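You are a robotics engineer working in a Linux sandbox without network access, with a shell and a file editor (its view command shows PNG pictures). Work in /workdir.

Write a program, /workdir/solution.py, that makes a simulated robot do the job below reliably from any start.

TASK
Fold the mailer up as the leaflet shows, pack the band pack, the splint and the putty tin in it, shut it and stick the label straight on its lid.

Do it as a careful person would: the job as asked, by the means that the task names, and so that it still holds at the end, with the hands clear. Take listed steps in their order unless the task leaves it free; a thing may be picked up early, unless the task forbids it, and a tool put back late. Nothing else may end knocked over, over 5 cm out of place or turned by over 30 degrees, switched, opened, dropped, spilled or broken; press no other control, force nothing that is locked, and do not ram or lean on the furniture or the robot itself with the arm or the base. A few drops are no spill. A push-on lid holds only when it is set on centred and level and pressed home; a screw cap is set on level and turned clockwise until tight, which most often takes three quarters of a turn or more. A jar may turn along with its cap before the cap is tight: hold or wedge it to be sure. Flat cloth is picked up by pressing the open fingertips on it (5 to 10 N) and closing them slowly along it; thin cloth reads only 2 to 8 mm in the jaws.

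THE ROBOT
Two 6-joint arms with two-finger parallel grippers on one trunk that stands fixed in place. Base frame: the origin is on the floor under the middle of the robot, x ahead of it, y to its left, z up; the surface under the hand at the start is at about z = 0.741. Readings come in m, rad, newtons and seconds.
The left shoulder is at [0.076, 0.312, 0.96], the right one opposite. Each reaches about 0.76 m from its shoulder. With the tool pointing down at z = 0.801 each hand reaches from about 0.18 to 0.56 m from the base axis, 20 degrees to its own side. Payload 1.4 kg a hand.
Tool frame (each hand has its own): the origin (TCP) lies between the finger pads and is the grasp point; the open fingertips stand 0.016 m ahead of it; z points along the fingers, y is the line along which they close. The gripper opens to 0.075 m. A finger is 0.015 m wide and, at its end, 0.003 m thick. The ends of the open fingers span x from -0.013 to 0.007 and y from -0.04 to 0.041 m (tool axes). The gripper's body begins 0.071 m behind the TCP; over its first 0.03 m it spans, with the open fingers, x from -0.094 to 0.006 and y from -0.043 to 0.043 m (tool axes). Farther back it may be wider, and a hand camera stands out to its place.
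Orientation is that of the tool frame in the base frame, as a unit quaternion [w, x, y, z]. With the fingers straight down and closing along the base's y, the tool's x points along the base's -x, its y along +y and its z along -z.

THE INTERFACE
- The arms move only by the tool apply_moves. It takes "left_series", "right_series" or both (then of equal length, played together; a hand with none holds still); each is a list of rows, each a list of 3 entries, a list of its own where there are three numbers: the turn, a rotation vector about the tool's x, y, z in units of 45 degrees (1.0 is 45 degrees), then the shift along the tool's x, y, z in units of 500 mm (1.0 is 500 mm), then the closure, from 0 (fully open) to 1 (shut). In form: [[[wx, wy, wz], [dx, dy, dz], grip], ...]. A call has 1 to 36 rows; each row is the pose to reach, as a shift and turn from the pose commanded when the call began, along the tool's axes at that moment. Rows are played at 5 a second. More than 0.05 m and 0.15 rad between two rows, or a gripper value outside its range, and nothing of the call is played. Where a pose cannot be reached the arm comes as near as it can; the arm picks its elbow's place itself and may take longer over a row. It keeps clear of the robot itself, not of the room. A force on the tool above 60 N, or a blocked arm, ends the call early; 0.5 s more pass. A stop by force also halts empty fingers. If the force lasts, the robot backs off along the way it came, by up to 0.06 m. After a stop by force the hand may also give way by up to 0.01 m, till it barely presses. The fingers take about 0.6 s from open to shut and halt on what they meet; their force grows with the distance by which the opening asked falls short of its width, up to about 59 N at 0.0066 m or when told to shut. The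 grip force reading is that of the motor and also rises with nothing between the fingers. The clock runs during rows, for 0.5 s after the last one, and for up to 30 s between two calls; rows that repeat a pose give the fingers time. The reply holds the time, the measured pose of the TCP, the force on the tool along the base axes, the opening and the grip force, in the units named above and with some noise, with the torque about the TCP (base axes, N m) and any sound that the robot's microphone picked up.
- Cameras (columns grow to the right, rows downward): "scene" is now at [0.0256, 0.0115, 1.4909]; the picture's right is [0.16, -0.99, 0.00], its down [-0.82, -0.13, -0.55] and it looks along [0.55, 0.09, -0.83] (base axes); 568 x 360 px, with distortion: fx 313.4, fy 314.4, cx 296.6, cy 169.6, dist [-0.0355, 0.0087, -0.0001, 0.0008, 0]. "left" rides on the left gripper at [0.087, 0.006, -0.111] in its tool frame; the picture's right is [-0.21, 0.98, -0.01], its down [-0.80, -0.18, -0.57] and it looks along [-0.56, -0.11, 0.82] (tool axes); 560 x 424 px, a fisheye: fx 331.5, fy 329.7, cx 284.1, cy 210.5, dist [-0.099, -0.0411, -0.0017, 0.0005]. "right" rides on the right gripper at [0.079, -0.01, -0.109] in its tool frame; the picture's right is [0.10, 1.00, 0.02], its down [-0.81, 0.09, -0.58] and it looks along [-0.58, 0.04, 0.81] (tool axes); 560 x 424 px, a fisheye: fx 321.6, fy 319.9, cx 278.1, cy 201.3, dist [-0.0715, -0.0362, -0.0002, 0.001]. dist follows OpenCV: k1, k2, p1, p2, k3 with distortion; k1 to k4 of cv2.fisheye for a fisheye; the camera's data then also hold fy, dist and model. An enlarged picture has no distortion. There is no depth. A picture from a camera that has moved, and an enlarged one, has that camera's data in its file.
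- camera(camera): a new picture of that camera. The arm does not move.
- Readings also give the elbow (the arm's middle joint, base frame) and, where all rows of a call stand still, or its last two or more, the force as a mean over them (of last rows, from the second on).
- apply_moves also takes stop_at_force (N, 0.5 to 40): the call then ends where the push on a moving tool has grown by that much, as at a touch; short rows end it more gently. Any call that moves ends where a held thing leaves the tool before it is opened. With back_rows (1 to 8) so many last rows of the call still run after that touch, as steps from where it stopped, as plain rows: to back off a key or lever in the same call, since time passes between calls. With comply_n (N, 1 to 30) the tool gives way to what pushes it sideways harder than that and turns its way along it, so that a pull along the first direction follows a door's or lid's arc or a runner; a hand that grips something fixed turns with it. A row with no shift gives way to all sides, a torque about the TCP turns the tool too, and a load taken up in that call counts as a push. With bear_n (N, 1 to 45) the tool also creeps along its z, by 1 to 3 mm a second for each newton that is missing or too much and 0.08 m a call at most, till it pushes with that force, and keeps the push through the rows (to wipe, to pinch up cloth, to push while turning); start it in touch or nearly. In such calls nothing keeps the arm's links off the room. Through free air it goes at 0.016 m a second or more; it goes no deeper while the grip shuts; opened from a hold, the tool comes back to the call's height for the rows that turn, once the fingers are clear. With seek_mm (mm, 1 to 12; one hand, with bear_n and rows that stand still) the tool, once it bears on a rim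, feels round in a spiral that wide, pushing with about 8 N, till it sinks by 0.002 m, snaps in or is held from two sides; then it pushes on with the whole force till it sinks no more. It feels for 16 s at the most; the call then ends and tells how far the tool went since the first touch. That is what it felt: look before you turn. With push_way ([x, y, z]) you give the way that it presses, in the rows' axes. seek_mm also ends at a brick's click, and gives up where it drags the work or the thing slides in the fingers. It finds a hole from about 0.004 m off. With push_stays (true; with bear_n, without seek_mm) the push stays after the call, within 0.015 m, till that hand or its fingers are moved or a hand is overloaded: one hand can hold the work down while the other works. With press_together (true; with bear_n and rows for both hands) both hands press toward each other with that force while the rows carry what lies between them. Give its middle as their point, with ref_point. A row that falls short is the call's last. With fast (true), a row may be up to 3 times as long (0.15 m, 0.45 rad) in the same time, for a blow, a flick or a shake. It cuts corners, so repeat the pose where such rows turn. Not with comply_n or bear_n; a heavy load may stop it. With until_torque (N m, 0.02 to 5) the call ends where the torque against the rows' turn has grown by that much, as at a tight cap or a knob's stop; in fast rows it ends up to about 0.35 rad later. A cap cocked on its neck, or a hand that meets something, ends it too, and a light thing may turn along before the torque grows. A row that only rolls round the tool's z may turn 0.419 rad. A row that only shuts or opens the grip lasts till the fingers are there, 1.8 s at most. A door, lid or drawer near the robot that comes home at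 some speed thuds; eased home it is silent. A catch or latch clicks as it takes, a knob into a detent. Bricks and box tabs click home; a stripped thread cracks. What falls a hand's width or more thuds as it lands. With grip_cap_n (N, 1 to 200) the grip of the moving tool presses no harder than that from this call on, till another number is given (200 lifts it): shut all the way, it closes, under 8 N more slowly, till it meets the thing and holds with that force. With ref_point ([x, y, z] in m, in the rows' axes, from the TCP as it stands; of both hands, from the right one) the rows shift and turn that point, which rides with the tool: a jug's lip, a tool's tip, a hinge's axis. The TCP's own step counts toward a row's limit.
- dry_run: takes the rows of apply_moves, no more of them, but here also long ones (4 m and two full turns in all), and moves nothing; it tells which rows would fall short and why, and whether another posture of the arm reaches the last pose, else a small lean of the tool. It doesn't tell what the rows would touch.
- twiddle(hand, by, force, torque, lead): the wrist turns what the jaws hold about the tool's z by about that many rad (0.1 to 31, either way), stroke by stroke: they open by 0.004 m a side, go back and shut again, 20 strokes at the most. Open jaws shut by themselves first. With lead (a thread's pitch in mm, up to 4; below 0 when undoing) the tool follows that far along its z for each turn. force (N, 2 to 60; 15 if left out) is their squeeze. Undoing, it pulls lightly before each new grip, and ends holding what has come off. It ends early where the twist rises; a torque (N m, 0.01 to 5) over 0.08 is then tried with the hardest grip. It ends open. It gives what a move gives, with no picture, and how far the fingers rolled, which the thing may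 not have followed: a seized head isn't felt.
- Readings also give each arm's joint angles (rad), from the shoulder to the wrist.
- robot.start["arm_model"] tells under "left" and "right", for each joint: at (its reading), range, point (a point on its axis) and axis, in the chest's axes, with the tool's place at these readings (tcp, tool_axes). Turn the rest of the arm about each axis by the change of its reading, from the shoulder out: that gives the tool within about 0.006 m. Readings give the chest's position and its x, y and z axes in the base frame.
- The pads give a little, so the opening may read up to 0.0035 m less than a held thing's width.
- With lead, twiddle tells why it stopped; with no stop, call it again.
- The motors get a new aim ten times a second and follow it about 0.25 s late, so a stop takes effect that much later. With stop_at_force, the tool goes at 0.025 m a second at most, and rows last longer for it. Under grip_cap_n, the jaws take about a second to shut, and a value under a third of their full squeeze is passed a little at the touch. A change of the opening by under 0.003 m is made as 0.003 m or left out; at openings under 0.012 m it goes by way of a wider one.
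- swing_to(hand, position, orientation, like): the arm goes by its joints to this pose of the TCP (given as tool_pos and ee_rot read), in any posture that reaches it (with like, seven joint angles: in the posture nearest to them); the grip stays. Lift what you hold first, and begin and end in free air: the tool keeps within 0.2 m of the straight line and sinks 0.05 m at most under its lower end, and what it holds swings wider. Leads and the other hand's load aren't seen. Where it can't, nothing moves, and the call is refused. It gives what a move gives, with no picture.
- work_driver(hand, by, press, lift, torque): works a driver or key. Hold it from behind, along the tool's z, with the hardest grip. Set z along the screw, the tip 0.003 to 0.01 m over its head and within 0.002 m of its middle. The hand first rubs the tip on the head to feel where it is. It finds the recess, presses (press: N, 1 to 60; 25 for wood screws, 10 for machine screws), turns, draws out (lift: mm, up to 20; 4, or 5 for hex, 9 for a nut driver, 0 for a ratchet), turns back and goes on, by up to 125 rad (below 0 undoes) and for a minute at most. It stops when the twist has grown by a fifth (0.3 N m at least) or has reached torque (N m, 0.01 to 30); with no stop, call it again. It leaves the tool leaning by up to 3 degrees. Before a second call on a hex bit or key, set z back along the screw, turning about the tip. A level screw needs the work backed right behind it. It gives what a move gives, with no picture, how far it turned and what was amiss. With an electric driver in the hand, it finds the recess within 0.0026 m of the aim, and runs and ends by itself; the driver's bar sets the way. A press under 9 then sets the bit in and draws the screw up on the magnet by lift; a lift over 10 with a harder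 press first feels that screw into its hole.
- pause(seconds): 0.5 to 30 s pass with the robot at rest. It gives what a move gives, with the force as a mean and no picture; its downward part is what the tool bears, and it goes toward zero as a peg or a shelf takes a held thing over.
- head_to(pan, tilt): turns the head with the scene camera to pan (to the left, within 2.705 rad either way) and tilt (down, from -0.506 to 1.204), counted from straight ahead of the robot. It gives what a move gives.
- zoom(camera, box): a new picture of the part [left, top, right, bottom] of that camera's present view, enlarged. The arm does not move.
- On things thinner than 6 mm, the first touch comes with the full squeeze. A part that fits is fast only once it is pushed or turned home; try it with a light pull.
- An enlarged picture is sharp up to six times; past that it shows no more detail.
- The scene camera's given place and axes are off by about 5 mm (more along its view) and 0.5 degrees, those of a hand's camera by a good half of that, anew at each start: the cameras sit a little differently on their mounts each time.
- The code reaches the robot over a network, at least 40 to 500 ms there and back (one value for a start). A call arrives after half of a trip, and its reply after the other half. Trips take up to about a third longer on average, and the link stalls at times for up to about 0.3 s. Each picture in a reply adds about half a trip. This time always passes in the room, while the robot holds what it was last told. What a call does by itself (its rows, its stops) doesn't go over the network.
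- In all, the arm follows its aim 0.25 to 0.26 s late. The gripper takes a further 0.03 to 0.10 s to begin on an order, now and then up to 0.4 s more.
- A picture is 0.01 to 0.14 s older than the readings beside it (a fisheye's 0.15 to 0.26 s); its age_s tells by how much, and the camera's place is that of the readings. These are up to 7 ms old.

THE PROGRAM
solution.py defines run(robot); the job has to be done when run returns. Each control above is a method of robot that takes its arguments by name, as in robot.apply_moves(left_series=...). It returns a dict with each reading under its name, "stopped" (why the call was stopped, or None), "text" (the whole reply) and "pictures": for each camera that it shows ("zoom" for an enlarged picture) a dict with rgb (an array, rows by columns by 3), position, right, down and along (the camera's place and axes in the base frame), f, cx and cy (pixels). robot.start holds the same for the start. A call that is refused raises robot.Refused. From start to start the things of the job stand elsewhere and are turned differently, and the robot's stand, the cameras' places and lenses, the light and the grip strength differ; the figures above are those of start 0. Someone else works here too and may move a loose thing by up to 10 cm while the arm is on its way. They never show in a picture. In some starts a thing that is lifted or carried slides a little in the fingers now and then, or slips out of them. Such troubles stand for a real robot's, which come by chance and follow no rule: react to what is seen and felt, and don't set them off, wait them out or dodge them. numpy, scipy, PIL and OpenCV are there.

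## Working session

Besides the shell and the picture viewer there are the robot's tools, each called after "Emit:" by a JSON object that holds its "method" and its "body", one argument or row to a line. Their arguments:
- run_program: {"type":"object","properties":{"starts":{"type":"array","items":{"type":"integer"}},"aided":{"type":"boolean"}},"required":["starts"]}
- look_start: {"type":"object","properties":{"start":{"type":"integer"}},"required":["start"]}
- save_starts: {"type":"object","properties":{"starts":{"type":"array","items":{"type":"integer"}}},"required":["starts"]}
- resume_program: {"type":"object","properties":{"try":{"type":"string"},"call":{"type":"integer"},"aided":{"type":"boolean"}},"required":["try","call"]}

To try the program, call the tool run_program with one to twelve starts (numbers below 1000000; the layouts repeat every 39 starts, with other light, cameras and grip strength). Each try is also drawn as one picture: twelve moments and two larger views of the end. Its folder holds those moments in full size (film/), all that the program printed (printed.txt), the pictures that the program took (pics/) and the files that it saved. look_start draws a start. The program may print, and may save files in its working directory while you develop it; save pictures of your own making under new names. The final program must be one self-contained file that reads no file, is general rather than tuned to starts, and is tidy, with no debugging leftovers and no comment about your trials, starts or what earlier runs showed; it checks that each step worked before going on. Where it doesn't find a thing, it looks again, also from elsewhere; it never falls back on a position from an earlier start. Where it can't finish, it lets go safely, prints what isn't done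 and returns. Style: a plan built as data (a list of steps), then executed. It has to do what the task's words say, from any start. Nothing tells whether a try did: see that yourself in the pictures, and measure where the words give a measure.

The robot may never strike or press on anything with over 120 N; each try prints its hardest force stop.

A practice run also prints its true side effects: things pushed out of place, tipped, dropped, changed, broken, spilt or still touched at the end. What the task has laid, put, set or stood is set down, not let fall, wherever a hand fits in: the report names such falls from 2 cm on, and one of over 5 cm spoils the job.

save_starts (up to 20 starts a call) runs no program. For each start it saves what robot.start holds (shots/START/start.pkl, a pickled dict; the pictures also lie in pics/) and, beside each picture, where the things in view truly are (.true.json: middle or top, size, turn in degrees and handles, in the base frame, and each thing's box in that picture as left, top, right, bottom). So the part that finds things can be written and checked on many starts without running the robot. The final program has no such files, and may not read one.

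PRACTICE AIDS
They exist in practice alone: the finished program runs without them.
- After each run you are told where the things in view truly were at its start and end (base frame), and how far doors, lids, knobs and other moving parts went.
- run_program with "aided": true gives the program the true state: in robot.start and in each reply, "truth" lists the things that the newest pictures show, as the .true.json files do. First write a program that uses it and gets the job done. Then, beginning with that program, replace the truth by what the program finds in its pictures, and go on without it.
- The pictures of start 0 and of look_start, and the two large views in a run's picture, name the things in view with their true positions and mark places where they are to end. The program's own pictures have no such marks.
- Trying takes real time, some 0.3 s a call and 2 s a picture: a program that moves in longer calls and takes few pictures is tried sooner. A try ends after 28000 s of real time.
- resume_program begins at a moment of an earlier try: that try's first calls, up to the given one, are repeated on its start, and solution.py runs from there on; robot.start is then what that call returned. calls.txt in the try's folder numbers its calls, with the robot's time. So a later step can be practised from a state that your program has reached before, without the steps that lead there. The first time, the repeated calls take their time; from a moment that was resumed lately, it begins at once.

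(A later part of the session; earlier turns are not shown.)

```bash
cd /workdir && ls && wc -l src/*.py exp/dev.py exp/e19.py && cat src/core.py src/blank.py
```

```text
__pycache__
b.sh
exp
f.sh
l.sh
old
pics
runs
shots
solution.py
src
start0
tmp
tools
   71 src/blank.py
  251 src/core.py
  244 src/fold.py
  381 src/motion.py
  168 src/work.py
   92 exp/dev.py
   11 exp/e19.py
 1218 total
import math
from dataclasses import dataclass, field, replace

import cv2
import numpy as np
from scipy.optimize import least_squares
from scipy.sparse.csgraph import dijkstra
from scipy.spatial.transform import Rotation

MM = 0.001
DEG = math.pi / 180
EX, EY, EZ = np.eye(3)
HANDS = ("left", "right")
OTHER = {"left": "right", "right": "left"}
SIDE = {"left": -1, "right": 1}


class Trouble(Exception):
    """Something that did not work."""


# ---------------------------------------------------------------- geometry
# Poses are 4 x 4 matrices. Most functions also take stacks of them.

def unit(v):
    v = np.asarray(v, float)
    return v / (np.linalg.norm(v, axis=-1, keepdims=True) + 1e-12)


def rot(vector):
    return Rotation.from_rotvec(np.array(vector, float)).as_matrix()


def rotvec(matrix):
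    return Rotation.from_matrix(np.array(matrix)).as_rotvec()


def pose(turn=None, place=(0, 0, 0)):
    turn, place = np.eye(3) if turn is None else turn, np.asarray(place, float)
    T = np.zeros(np.broadcast_shapes(turn.shape[:-2], place.shape[:-1]) + (4, 4))
    T[..., :3, :3], T[..., :3, 3], T[..., 3, 3] = turn, place, 1
    return T


def level(x, y, z, yaw):
    return pose(rot(EZ * yaw), (x, y, z))


def yaw_of(T):
    return math.atan2(T[1, 0], T[0, 0])


def inverse(T):
    back = np.swapaxes(T[..., :3, :3], -1, -2)
    return pose(back, -(back @ T[..., :3, 3:])[..., 0])


def apply(T, points):
    """Points taken through a pose; a stack of poses gives a stack of point sets."""
    points = np.asarray(points, float)
    shift = T[..., None, :3, 3] if T.ndim > 2 and points.ndim > 1 else T[..., :3, 3]
    return points @ np.swapaxes(T[..., :3, :3], -1, -2) + shift


def axes(z, x):
    """The turn whose z axis is z and whose x axis is as near x as it can be."""
    z = unit(z)
    x = unit(np.asarray(x, float) - z * np.dot(x, z))
    return np.column_stack([x, np.cross(z, x), z])


def about(point, vector):
    """A turn by a rotation vector about a line through a point."""
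    R = rot(vector)
    return pose(R, point - R @ np.asarray(point, float))


def blend(A, B, share):
    share = np.asarray(share, float)[..., None]
    turn = rotvec(A[:3, :3].T @ B[:3, :3])
    return pose(A[:3, :3] @ rot(turn * share), A[:3, 3] + (B[:3, 3] - A[:3, 3]) * share)


def gap(A, B):
    """Distance and angle between poses."""
    cosine = (np.sum(A[..., :3, :3] * B[..., :3, :3], axis=(-1, -2)) - 1) / 2
    return np.linalg.norm(A[..., :3, 3] - B[..., :3, 3], axis=-1), np.arccos(np.clip(cosine, -1, 1))


def wrap(angle, period=2 * math.pi):
    return (angle + period / 2) % period - period / 2


def along_outline(corners, step):
    """Points on a closed outline, and the outline's direction at each."""
    points, ways = [], []
    for a, b in zip(corners, np.roll(corners, -1, 0)):
        count = max(1, round(np.linalg.norm(b - a) / step))
        points.append(a + np.outer((np.arange(count) + 0.5) / count, b - a))
        ways.append(np.tile(unit(b - a), (count, 1)))
    return np.vstack(points), np.vstack(ways)


# ---------------------------------------------------------------- arms
# Joint vectors: base yaw, shoulder, elbow, wrist pitch, wrist yaw, roll, with the same signs for both arms.

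ARM_BASE = {"left": np.array([0.06, 0.3, 0.96]), "right": np.array([0.06, -0.3, 0.96])}
LINKS = np.array([[0.02, 0, 0], [0, 0, 0.264], [0.245, 0, 0.06], [0.074, 0, 0], [0, 0, 0], [0.1663, 0, -0.044]])
JOINT_AXES = np.array([EZ, EY, EY, EY, -EZ, EX])
JOINT_SKEWS = np.array([np.cross(np.eye(3), axis) for axis in JOINT_AXES])
FLANGE = np.array([[0.0, 0, 1], [0, 1, 0], [-1, 0, 0]])
JOINT_LOW = np.array([-2.5, -1.535, -1.535, -1.535, -1.535, -2.059])
JOINT_HIGH = np.array([2.5, 2.059, 1.483, 1.535, 1.535, 2.059])
JOINT_STIFFNESS = np.array([80.0, 80, 80, 10, 10, 10])
JOINT_LAG = np.array([0.003, 0.007, 0.005, 0.005, 0.006, 0.004])
TIP = np.array([-1, 0, 16]) * MM


def reading_from_joints(hand, q):
    s = SIDE[hand]
    return [float(v) for v in (s * q[0], q[1], 0, q[2] + math.pi / 2, q[3], s * q[4] + math.pi / 2, s * q[5])]


def forward(hand, q):
    """The tool's pose, and a point on each joint's axis with that axis."""
    q = np.asarray(q, float)
    R, p = np.broadcast_to(np.eye(3), q.shape[:-1] + (3, 3)), np.broadcast_to(ARM_BASE[hand], q.shape[:-1] + (3,))
    points, lines = [], []
    for j, skew in enumerate(JOINT_SKEWS):
        points.append(p)
        lines.append(R @ JOINT_AXES[j])
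        angle = q[..., j, None, None]
        R = R @ (np.eye(3) + np.sin(angle) * skew + (1 - np.cos(angle)) * (skew @ skew))
        p = p + R @ LINKS[j]
    return pose(R @ FLANGE, p), np.stack(points, -2), np.stack(lines, -2)


def joint_room(q):
    return np.minimum(q - JOINT_LOW, JOINT_HIGH - q).min(-1)


def solve_arm(hand, T):
    """Joints for a tool pose, elbow up, and their least distance from a limit (below 0: out of reach)."""
    F = T[..., :3, :3] @ FLANGE.T
    x, y, z = np.moveaxis(T[..., :3, 3] - F @ LINKS[5] - ARM_BASE[hand], -1, 0)
    yaw = np.arctan2(y, x)
    c, s = np.cos(yaw)[..., None], np.sin(yaw)[..., None]
    ahead, across = c * F[..., 0, :] + s * F[..., 1, :], c * F[..., 1, :] - s * F[..., 0, :]
    side = -np.arcsin(np.clip(across[..., 0], -1, 1))
    pitch = np.arctan2(-F[..., 2, 0], ahead[..., 0])
    roll = np.arctan2(-across[..., 2], across[..., 1])
    r = np.hypot(x, y) - LINKS[0, 0] - LINKS[3, 0] * np.cos(pitch)
    h = z + LINKS[3, 0] * np.sin(pitch)
    upper, fore, span = LINKS[1, 2], math.hypot(LINKS[2, 0], LINKS[2, 2]), np.hypot(r, h)
    bend = np.arccos(np.clip((span ** 2 - upper ** 2 - fore ** 2) / (2 * upper * fore), -1, 1))
    shoulder = np.arctan2(r, h) - np.arctan2(fore * np.sin(bend), upper + fore * np.cos(bend))
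    elbow = bend - math.atan2(LINKS[2, 0], LINKS[2, 2])
    q = np.stack([yaw, shoulder, elbow, wrap(pitch - shoulder - elbow), side, roll], -1)
    return q, np.minimum(joint_room(q), 8 * (upper + fore - 0.005 - span))


def pushing(hand, T, force):
    """The pose to ask of the soft joints so that the fingertips, stopped at T, push with this force."""
    q = solve_arm(hand, T)[0]
    _, points, lines = forward(hand, q)
    levers = np.cross(lines, apply(T, TIP)[..., None, :] - points)
    return forward(hand, q + (levers @ np.asarray(force, float)[..., None])[..., 0] / JOINT_STIFFNESS)[0]


def gravity_torques(hand, q):
    T, points, lines = forward(hand, q)
    middles = np.concatenate([(points[..., 1:4, :] + points[..., 2:5, :]) / 2, points[..., 4:5, :],
                              apply(T, [-0.044, 0, -0.095])[..., None, :]], -2)
    weights = -9.81 * np.triu(np.tile([1.24, 0.85, 0.46, 0.35, 0.6], (6, 1)), -1)
    moments = weights @ middles - weights.sum(1)[:, None] * points
    return lines[..., 0] * moments[..., 1] - lines[..., 1] * moments[..., 0]


# ---------------------------------------------------------------- cameras

class View:
    """A picture with its camera's lens and place."""

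    def __init__(self, data):
        self.rgb = np.asarray(data["rgb"])
        u, _, vt = np.linalg.svd(np.column_stack([data["right"], data["down"], data["along"]]))
        self.given = pose(u @ vt, data["position"])
        self.pose = self.given
        self.focal = np.array([data["f"], data.get("fy", data["f"])], float)
        self.centre = np.array([data["cx"], data["cy"]], float)
        self.model = data.get("model")
        self.dist = np.asarray(data.get("dist", np.zeros(5)), float)
        self.size = np.array(self.rgb.shape[1::-1])

    def project(self, points, place=None):
        T = self.pose if place is None else place
        c = (np.asarray(points, float) - T[:3, 3]) @ T[:3, :3]
        k = self.dist
        if self.model == "fisheye":
            r = np.hypot(c[..., 0], c[..., 1]) + 1e-12
            t = np.minimum(np.arctan2(r, c[..., 2]), 1.25)
            t2 = t * t
            xy = c[..., :2] * (t * (1 + t2 * (k[0] + t2 * (k[1] + t2 * (k[2] + t2 * k[3])))) / r)[..., None]
        else:
            xy = c[..., :2] / np.maximum(c[..., 2:], 1e-3)
            if self.model:
                x, y = xy[..., 0], xy[..., 1]
                r2 = np.minimum(x * x + y * y, 3.0)
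                g = 1 + r2 * (k[0] + r2 * (k[1] + r2 * k[4]))
                xy = np.stack([x * g + 2 * k[2] * x * y + k[3] * (r2 + 2 * x * x),
                               y * g + 2 * k[3] * x * y + k[2] * (r2 + 2 * y * y)], -1)
        return xy * self.focal + self.centre

    def rays(self, pixels):
        xy = (np.asarray(pixels, float) - self.centre) / self.focal
        k = self.dist
        if self.model == "fisheye":
            d = np.linalg.norm(xy, axis=-1, keepdims=True) + 1e-12
            t = np.linspace(0, 1.2, 240)
            t = np.interp(d, t * (1 + k[0] * t ** 2 + k[1] * t ** 4 + k[2] * t ** 6 + k[3] * t ** 8), t)
            c = np.concatenate([xy / d * np.sin(t), np.cos(t)], -1)
        else:
            if self.model:
                xy = cv2.undistortPoints(xy.reshape(-1, 1, 2), np.eye(3), k).reshape(xy.shape)
            c = np.concatenate([xy, np.ones_like(xy[..., :1])], -1)
            c /= np.linalg.norm(c, axis=-1, keepdims=True)
        return c @ self.pose[:3, :3].T

    def on_plane(self, pixels, height):
        d, o = self.rays(pixels), self.pose[:3, 3]
        return o + d * ((height - o[2]) / np.minimum(d[..., 2:], -1e-3))

    def inside(self, pixels, border=2):
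        return np.all((pixels >= border) & (pixels <= self.size - 1 - border), axis=-1)


def sample(image, pixels):
    """Values of an image at a grid of fractional pixels."""
    pixels = np.asarray(pixels, np.float32)
    return cv2.remap(image, pixels[..., 0], pixels[..., 1], cv2.INTER_LINEAR, borderMode=cv2.BORDER_REPLICATE)


def read_pose(reply, hand):
    w, x, y, z = reply[hand + "_ee_rot"]
    return pose(Rotation.from_quat([x, y, z, w]).as_matrix(), reply[hand + "_tool_pos"])


def quaternion(T):
    x, y, z, w = Rotation.from_matrix(T[:3, :3]).as_quat()
    return [float(w), float(x), float(y), float(z)]


# ---------------------------------------------------------------- the mailer
# Its frame: origin under the middle of its floor, x to its right, y toward its lid, z up.

CARD = 3 * MM


def _both_sides(half):
    return half + [(-x, y) for x, y in reversed(half) if x]


def _panels():
    """name: (parent, point on the crease, axis that folds it up, outline), for the flat blank in mm."""
    ear = [(100, 65), (153.5, 65), (157, 68.5), (157, 106), (132.5, 119.5), (100, 122)]
    panels = {
        "floor": (None, (0, 0), (1, 0), _both_sides([(103.2, -61.5), (103.2, 61.5)])),
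        "front": ("floor", (0, -61.5), (-1, 0),
                  _both_sides([(0, -114), (7.5, -117), (10.5, -124.5), (100, -124.5), (100, -61.5)])),
        "back": ("floor", (0, 61.5), (1, 0), _both_sides([(100, 61.5), (100, 124.5)])),
        "lid": ("back", (0, 124.5), (1, 0), _both_sides([(92.2, 124.5), (92.2, 244)])),
        "tuck": ("lid", (0, 244), (1, 0),
                 _both_sides([(87.3, 244), (87.3, 278), (84.5, 289), (76.5, 297), (65.5, 300)])),
    }
    side = {
        "front ear": ("front", 100, [(x, -y) for x, y in reversed(ear)]),
        "back ear": ("back", 100, ear),
        "outer": ("floor", 103.2, [(103.2, -61.5), (166.4, -62.3), (166.4, 62.3), (103.2, 61.5)]),
        "top": ("outer", 166.4, [(166.4, -58), (173.1, -58), (173.1, 58), (166.4, 58)]),
        "inner": ("top", 173.1, [(173.1, -58), (233.7, -55.5), (233.7, 55.5), (173.1, 58)]),
        "wing": ("lid", 92.2, [(92.2, 126.5), (99, 127), (110, 131.5), (128, 148), (145.7, 176.5),
                               (145.7, 217.5), (92.2, 236.5)]),
    }
    for hand, s in (("left", -1), ("right", 1)):
        for name, (parent, crease, outline) in side.items():
            panels[f"{hand} {name}"] = (f"{hand} {parent}" if parent in side else parent, (s * crease, 0),
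                                        (0, -s), [(s * x, y) for x, y in outline[::s]])
    return {name: (parent, np.array([*point, 1.5]) * MM, np.array([*axis, 0.0]),
                   np.array([(x, y, 1.5) for x, y in outline]) * MM)
            for name, (parent, point, axis, outline) in panels.items()}


PANELS = _panels()


def folded(angles):
    """For each panel, the motion that takes it from the flat blank to where these creases (degrees) put it."""
    places = {None: np.eye(4)}
    for name, (parent, point, axis, _) in PANELS.items():
        angle = angles.get(name, 0.0)
        places[name] = places[parent] @ about(point, axis * angle * DEG) if angle else places[parent]
    return places



def _cover(outline):
    """Points spread over a panel."""
    low, high = outline.min(0), outline.max(0)
    grid = [(x, y, low[2]) for x in np.arange(low[0] + 0.012, high[0], 0.016)
            for y in np.arange(low[1] + 0.012, high[1], 0.016)
            if cv2.pointPolygonTest(outline[:, :2].astype(np.float32), (x, y), True) > 0.005]
    return np.vstack([outline, along_outline(outline, 0.01)[0], np.reshape(grid, (-1, 3))])


PANEL_POINTS = {name: _cover(panel[3]) for name, panel in PANELS.items()}


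def raised_points(angles, without=()):
    """Points of the panels that stand off the table."""
    places = folded(angles)
    points = np.vstack([apply(places[name], PANEL_POINTS[name]) for name in PANELS if name not in without])
    return points[points[:, 2] > 5 * MM]
```

```bash
cd /workdir && cat src/motion.py
```

```text
# ---------------------------------------------------------------- keeping clear

FULL_OPENING = 75 * MM


def arm_balls(hand, q):
    """Balls that cover an arm from its upper arm to its wrist: centres and radii."""
    _, points, lines = forward(hand, q)
    shoulder, elbow, knuckle, wrist = (points[..., j, :] for j in (1, 2, 3, 4))
    crook = elbow + 0.055 * unit(np.cross(knuckle - elbow, lines[..., 2, :]))
    centres = [wrist, wrist - 0.045 * lines[..., 4, :], knuckle]
    centres += [knuckle + (crook - knuckle) * s for s in (0.25, 0.5, 0.75, 1)] + [elbow, (shoulder + 2 * elbow) / 3]
    return np.stack(centres, -2), np.array([40, 45, 48, 42, 42, 45, 50, 58, 52]) * MM


def gripper_balls(T, closure):
    half = (1 - closure) * FULL_OPENING / 2 / MM
    balls = [(-44, 0, -115, 40), (86, 0, -122, 20), (50, 0, -122, 12), (15, 0, -122, 12)]
    for s in (-1, 1):
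        balls += [(x, s * max(20, half + 10), -70, 33) for x in (-15, -72)]
        balls += [(-20, s * half, -32, 28), (-3, s * half, 2, 14)]
    balls = np.array(balls) * MM
    return apply(T, balls[:, :3]), balls[:, 3]


def whole_arm(hand, T, closure):
    """Balls for an arm and its gripper at one or more poses, in one list."""
    T = np.reshape(T, (-1, 4, 4))
    (a, ra), (b, rb) = arm_balls(hand, solve_arm(hand, T)[0]), gripper_balls(T, closure)
    return np.concatenate([a, b], 1).reshape(-1, 3), np.tile(np.concatenate([ra, rb]), len(T))


def from_gripper(x, y, z, closure):
    """Roughly how far points in the tool's frame are from the gripper, all in mm."""
    half = (1 - closure) * FULL_OPENING / 2 / MM
    out, ahead, wide = np.abs(y) - half, z - 16, np.abs(x + 44) - 51
    finger = np.maximum.reduce([-out, out - 27, 0.94 * (out - 2.5) + 0.35 * ahead, wide, ahead, -66 - z,
                                0.79 * ahead - 0.61 * (x + 7)])
    plate = np.maximum.reduce([wide, np.abs(y) - 43, np.abs(z + 76) - 14])
    motor = np.maximum(np.sqrt((x + 47) ** 2 + y ** 2) - 34, np.abs(z + 120) - 35)
    camera = np.sqrt((x - np.clip(x, -20, 86)) ** 2 + y ** 2 + (z + 122) ** 2) - np.clip(x / 4, 8, 20)
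    return np.minimum.reduce([finger, plate, motor, camera]), np.sqrt(x ** 2 + out ** 2 + ahead ** 2)


def nearest(centres, radii, points, reach=0.0):
    """For each set of balls, its least distance from points (or from balls with the radii in reach)."""
    flat, points = centres.reshape(-1, 3).astype(np.float32), points.astype(np.float32)
    squares = (flat ** 2).sum(1)[:, None] - 2 * flat @ points.T + (points ** 2).sum(1)
    least = (np.sqrt(np.maximum(squares, 0)) - np.float32(reach)).min(1)
    return (least.reshape(centres.shape[:2]) - radii).min(1)


class Room:
    """What one arm has to keep clear of: the table, points of things, the other arm and the robot's trunk."""

    def __init__(self, hand, table, points, other):
        self.hand, self.table, self.points, self.other = hand, table, points, other

    def from_other(self, T, closure):
        (arm, arm_radii), (tool, tool_radii) = arm_balls(self.hand, solve_arm(self.hand, T)[0]), gripper_balls(T, closure)
        return nearest(np.concatenate([arm, tool], 1), np.concatenate([arm_radii, tool_radii]), *self.other)

    def clearance(self, T, closure, touching=False):
        """The least gap at each pose. A touching tool is forgiven what is close to its fingertips."""
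        arm, arm_radii = arm_balls(self.hand, solve_arm(self.hand, T)[0])
        half = (1 - closure) * FULL_OPENING / 2 / MM
        corners = [(x, s * y, z) for x in (7, -95) for s in (-1, 1) for y, z in ((half + 27, -50), (43, -66))]
        corners += [(104, 0, -118), (90, 0, -104)] + ([] if touching else [(0, -half, 17), (0, half, 17)])
        gaps = np.minimum(apply(T, np.array(corners) * MM)[..., 2].min(1), (arm[..., 2] - arm_radii).min(1))
        gaps -= self.table + CARD
        for centre, limit in ((apply(T, [-0.044, 0, -0.085]), 0.232), (arm[:, 0], 0.188), (apply(T, [0.086, 0, -0.122]), 0.16)):
            gaps = np.minimum(gaps, np.maximum(centre[:, 0] - limit, centre[:, 2] - 0.79 - limit))
        gaps = np.minimum(gaps, self.from_other(T, closure))
        left = np.flatnonzero(gaps > -0.02) if len(self.points) else []
        for first in range(0, len(left), 100):
            some = left[first:first + 100]
            back = inverse(T[some]).astype(np.float32) / np.float32(MM)
            x, y, z = np.moveaxis(back[:, :3, :3] @ self.points.T.astype(np.float32) + back[:, :3, 3:], 1, 0)
            away, from_tips = from_gripper(x, y, z, closure)
            if touching:
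                away += np.maximum(0, 16 - 0.3 * from_tips)
            gaps[some] = np.minimum.reduce([gaps[some], away.min(1) * MM,
                                            nearest(arm[some, :6], arm_radii[:6], self.points)])
        return gaps

    def route(self, start, goal, closure, random):
        """Joint vectors of a free way between two poses."""
        ends = np.array([start, goal])
        end_joints, end_gaps = solve_arm(self.hand, ends)[0], self.clearance(ends, closure)
        weights = np.array([0.4, 0.4, 0.3, 0.2, 0.2, 0.12])

        def free(a, b):
            q = np.linspace(a, b, 3 + int(np.linalg.norm((b - a) * weights) / 0.012))
            off_ends = np.linalg.norm((q[:, None] - end_joints) * weights, axis=2)
            wanted = np.minimum(0.015, (end_gaps - 0.002 + 0.08 * off_ends).min(1))
            return np.all(self.clearance(forward(self.hand, q)[0], closure) >= wanted)

        if free(*end_joints):
            return end_joints
        for count, spread in ((60, 0.05), (200, 0.09)):
            shares = np.clip(random.uniform(-0.5, 1.5, (count, 1)), 0, 1)
            T = forward(self.hand, end_joints[0] + shares * (end_joints[1] - end_joints[0]))[0]
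            T[:, :3, 3] += (random.normal(0, 0.5, (count, 3)) + random.uniform(0, 2.5, (count, 1)) * EZ
                            - random.uniform(0, 1.5, (count, 1)) * T[:, :3, 2]) * spread
            T[:, :3, :3] = T[:, :3, :3] @ rot(random.normal(0, 2 * spread, (count, 3)))
            q, room = solve_arm(self.hand, T)
            nodes = np.vstack([end_joints, q[(room > 0.05) & (self.clearance(T, closure) > 0.016)]])
            lengths = np.linalg.norm((nodes[:, None] - nodes) * weights, axis=2) + 0.01
            lengths[0, 1] = lengths[1, 0] = 0
            tried = set()
            for _ in range(150):
                before = dijkstra(lengths, indices=1, return_predecessors=True)[1]
                if before[0] < 0:
                    break
                way = [0]
                while way[-1] != 1:
                    way.append(before[way[-1]])
                for a, b in zip(way, way[1:]):
                    if (a, b) not in tried and not free(nodes[a], nodes[b]):
                        lengths[a, b] = lengths[b, a] = 0
                        for node in {a, b} - {0, 1}:
                            lengths[node] *= 1.15
                            lengths[:, node] *= 1.15
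                        break
                    tried.add((a, b))
                else:
                    return nodes[way]
        raise Trouble(f"the {self.hand} hand has no free way")


def _turns():
    """Tool orientations spread over all that point down or sideways."""
    turns = []
    for tilt, count in ((0, 1), (12, 8), (24, 12), (35, 16), (45, 24), (54, 24), (66, 24), (78, 24), (90, 24)):
        for lean in np.arange(count) * 2 * math.pi / count:
            tip_over = rot(tilt * DEG * np.array([math.cos(lean), math.sin(lean), 0]))
            turns += [tip_over @ rot(EZ * heading * DEG) @ axes(-EZ, EX) for heading in range(0, 360, 15)]
    return np.array(turns)


TURNS = _turns()


@dataclass
class Stop:
    """A station of a stroke: the tool poses that would do there, in the work's frame, and what each costs."""

    poses: np.ndarray
    costs: np.ndarray
    angles: dict = field(default_factory=dict)  # the mailer's creases by then
    force: tuple = (0, 0, 0)  # to push with
    without: tuple = ()  # what may be brushed
    closure: float = 1.0
    speed: float = 0.07  # of the way to it
    grasps: np.ndarray = None  # for each pose, the tool's turn on what it holds


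def closure_for(opening):
    return 1 - opening * MM / FULL_OPENING


def touch(point, normal=None, like=None, finger=None, turns=TURNS, **more):
    """A stop with the fingertips at a point (mm), lying on a surface with this normal.

    like gives each orientation a cost. Of open fingers, the one that lies toward finger is meant.
    """
    costs = like(turns) if like else np.zeros(len(turns))
    turns, costs = turns[np.isfinite(costs)], costs[np.isfinite(costs)]
    place, thickness = np.asarray(point) * MM - turns @ TIP, 2.5 * MM
    if finger is not None:
        thickness /= 2
        half = (1 - more["closure"]) * FULL_OPENING / 2 + thickness
        place -= turns[:, :, 1] * (half * np.sign(turns[:, :, 1] @ finger))[:, None]
    if normal is not None:
        place += np.outer(np.abs(normal @ turns) @ [8 * MM, thickness, 0], normal)
    return Stop(pose(turns, place), costs, **more)


def either(stops, dislike=1.0):
    """One stop with the poses of several; the earlier ones are liked better."""
    return replace(stops[0], poses=np.vstack([stop.poses for stop in stops]),
                   costs=np.concatenate([stop.costs + dislike * k for k, stop in enumerate(stops)]))


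def near(axis, way, degrees, both_ways=False):
    """A liking for orientations with a tool axis (0, 1, 2) along a way, or either way; none beyond so many degrees."""
    def cost(turns):
        cosine = turns[:, :, axis] @ unit(way)
        off = np.arccos(np.clip(np.abs(cosine) if both_ways else cosine, -1, 1)) / (degrees * DEG)
        return np.where(off < 1, off ** 2, np.inf)
    return cost


def both(*likings):
    return lambda turns: sum(liking(turns) for liking in likings)


def plan_stroke(frame, stops, rooms):
    """A pose for each stop, such that the arm stays in reach, keeps clear and turns little; with their cost."""
    trail, total, last, last_grasps = [], None, None, None
    for stop, room in zip(stops, rooms):
        T = frame @ stop.poses
        q, reach = solve_arm(room.hand, T)
        cost = stop.costs + 0.1 * q[:, 4] ** 4
        if np.any(stop.force):
            pushed = pushing(room.hand, T, frame[:3, :3] @ stop.force)
            reach = np.minimum(reach, solve_arm(room.hand, pushed)[1])
            cost += (gap(T, pushed)[0] / 0.12) ** 2
        cost += np.where(reach > 0.04, (np.maximum(0, 0.3 - reach) / 0.2) ** 2, np.inf)
        kept = np.flatnonzero(np.isfinite(cost))
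        before = np.zeros(len(kept), int)
        if last is not None and len(kept):
            cosine = (T[kept, :3, :3].reshape(-1, 9) @ last.reshape(-1, 9).T - 1) / 2
            ways = np.where(cosine > math.cos(42 * DEG), 8 * (1 - cosine) + total, np.inf)
            if stop.grasps is not None and last_grasps is not None:
                ways += np.abs(stop.grasps[kept, None] - last_grasps) 
            cost[kept] += ways.min(1)
            before, kept = ways.argmin(1)[np.isfinite(cost[kept])], kept[np.isfinite(cost[kept])]
        gaps = room.clearance(T[kept], stop.closure, touching=True) if len(kept) else np.zeros(0)
        if np.any(stop.force) and len(kept):
            gaps = np.minimum(gaps, room.from_other(pushed[kept], stop.closure))
        cost = cost[kept] + (np.maximum(0, 0.014 - gaps) / 0.006) ** 2
        best = [k for k in np.argsort(cost)[:500] if gaps[k] > 0]
        if not best:
            lack = "no room" if len(kept) else "no reach"
            raise Trouble(f"the {room.hand} hand has {lack} at stop {len(trail)} of its stroke")
        total, chosen = cost[best], kept[best]
        last, last_grasps = T[chosen, :3, :3], None if stop.grasps is None else stop.grasps[chosen]
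        trail.append((T[chosen], before[best]))
    poses, k = [], 0
    for T, before in reversed(trail):
        poses.append(T[k])
        k = before[k]
    return np.array(poses[::-1]), float(total[0])


# ---------------------------------------------------------------- moving

class Arm:
    """One arm: what it was told, what it reads, and how its true pose differs from the read one."""

    # wrist zeros, turn and shift of the base, sag of four joints, play of two, turn and shift of the camera
    USUAL = np.array([0] * 9 + [0.0005, 0.0002, 0.0005, 0.0003, 0.0025, 0.0015] + [0] * 6, float)
    SPREAD = np.array([0.04] * 3 + [0.008] * 3 + [0.007] * 3 + [0.0003, 0.0003, 0.002, 0.001, 0.0015, 0.001]
                      + [0.005] * 3 + [0.003] * 3)

    def __init__(self, hand, start):
        self.hand = hand
        self.errors = self.USUAL.copy()
        self.update(start)
        self.closure = float(np.clip(1 - self.opening / FULL_OPENING, 0, 1))
        self.told = self.sent = self.read
        self.trend = np.zeros(6)
        self.mount = inverse(self.read) @ View(start["pictures"][hand]).given

    def update(self, reply):
        self.read = read_pose(reply, self.hand)
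        self.opening = reply[self.hand + "_opening"]
        self.force = np.array(reply[self.hand + "_contact_force"])

    def send(self, read):
        """The pose to send for a wanted reading: each joint is led by as much as its friction holds it back."""
        before, q = solve_arm(self.hand, np.array([self.told, read]))[0]
        self.trend = np.clip(self.trend + (q - before) / 0.004, -1, 1)
        self.told, self.sent = read, forward(self.hand, q + JOINT_LAG * self.trend)[0]
        return self.sent

    @staticmethod
    def _bend(torques, errors):
        bend = np.zeros_like(torques)
        bend[..., 3:] += errors[:3]
        bend[..., 1:5] += errors[9:13] * torques[..., 1:5]
        bend[..., 3:5] += errors[13:15] * np.tanh(torques[..., 3:5] / 0.1)
        return bend

    def _base(self, errors):
        return pose(None, errors[6:9]) @ about(ARM_BASE[self.hand], errors[3:6])

    def true_at(self, q, torques, errors):
        return self._base(errors) @ forward(self.hand, q + self._bend(torques, errors))[0]

    def to_true(self, read):
        q = solve_arm(self.hand, read)[0]
        return self.true_at(q, gravity_torques(self.hand, q), self.errors)

    def to_read(self, true):
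        q = solve_arm(self.hand, inverse(self._base(self.errors)) @ true)[0]
        q = q - self._bend(gravity_torques(self.hand, q), self.errors)
        return forward(self.hand, np.clip(q, JOINT_LOW + 0.02, JOINT_HIGH - 0.02))[0]

    def camera_mount(self, errors=None):
        errors = self.errors if errors is None else errors
        return self.mount @ pose(rot(errors[15:18]), errors[18:21])

    @property
    def at(self):
        return self.to_true(self.read)

    @property
    def aim(self):
        return self.to_true(self.told)


class Rig:
    """The robot, moved by true poses of its tools."""

    def __init__(self, robot):
        self.robot = robot
        self.arms = {hand: Arm(hand, robot.start) for hand in HANDS}
        self.reply = robot.start
        self.heard = ""

    def note(self, reply):
        self.reply = reply
        self.heard += reply["text"]
        for arm in self.arms.values():
            arm.update(reply)
        return reply

    def wait(self, seconds=0.5):
        self.note(self.robot.pause(seconds=seconds))

    def swing(self, hand, read):
        """Goes by the joints to a pose as it is read; this also makes the commanded pose known again."""
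        self.note(self.robot.swing_to(hand=hand, position=read[:3, 3].tolist(), orientation=quaternion(read),
                                      like=reading_from_joints(hand, solve_arm(hand, read)[0])))
        self.arms[hand].told = self.arms[hand].sent = read

    def move(self, paths, speed=0.1, spin=0.5, **options):
        """Plays paths of equal length together: {hand: [pose or (pose, closure), ...]}."""
        rows = {hand: [] for hand in paths}
        last = {hand: (self.arms[hand].told, self.arms[hand].closure) for hand in paths}
        for goals, pace in zip(zip(*paths.values()), np.broadcast_to(speed, len(next(iter(paths.values()))))):
            goals = [goal if isinstance(goal, tuple) else (goal, last[hand][1]) for hand, goal in zip(paths, goals)]
            goals = {hand: (self.arms[hand].to_read(T), closure) for hand, (T, closure) in zip(paths, goals)}
            gaps = np.array([gap(last[hand][0], goals[hand][0]) for hand in paths])
            count = max(1, math.ceil(5 * np.max(gaps / [pace, spin]) - 0.05))
            shares = np.arange(1, count + 1) / count
            for hand in paths:
                (A, a), (B, b) = last[hand], goals[hand]
                rows[hand] += zip(blend(A, B, shares), a + (b - a) * shares)
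            last = goals
        return self.play(rows, **options)

    def follow(self, hand, joints, closure):
        """Goes through joint vectors as briskly as rows allow."""
        q = np.vstack([np.linspace(a, b, 200) for a, b in zip(joints, joints[1:])])
        T = forward(hand, q)[0]
        shifts, turns = gap(T[:-1], T[1:])
        rows = np.cumsum(np.maximum(shifts / 0.035, turns / 0.105))
        count = max(1, math.ceil(rows[-1]))
        chosen = np.searchsorted(rows, rows[-1] * np.arange(1, count + 1) / count - 1e-9) + 1
        return self.play({hand: [(read, closure) for read in self.arms[hand].to_read(T[chosen])]})

    def play(self, rows, **options):
        """Plays rows of read poses and closures; tells whether all were played to the full."""
        total = len(next(iter(rows.values())))
        size = math.ceil(total / math.ceil(total / 36))
        for first in range(0, total, size):
            series = {}
            for hand, steps in rows.items():
                arm, steps = self.arms[hand], steps[first:first + size]
                moves = inverse(arm.sent) @ np.array([arm.send(T) for T, _ in steps])
                series[hand + "_series"] = [[(rotvec(T[:3, :3]) / (45 * DEG)).tolist(), (T[:3, 3] / 0.5).tolist(),
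                                             float(np.clip(closure, 0, 1))] for T, (_, closure) in zip(moves, steps)]
                arm.closure = steps[-1][1]
            reply = self.note(self.robot.apply_moves(**series, **options))
            astray = [hand for hand in rows if reply["stopped"] or f"{hand} hand out of reach" in reply["text"]]
            for hand in astray:
                try:
                    self.swing(hand, self.arms[hand].read)
                except self.robot.Refused:
                    self.arms[hand].told = self.arms[hand].sent = self.arms[hand].read
            if astray:
                return False
        return True

    def grip(self, hand, closure, **options):
        return self.play({hand: [(self.arms[hand].told, closure)] * 2}, **options)
```

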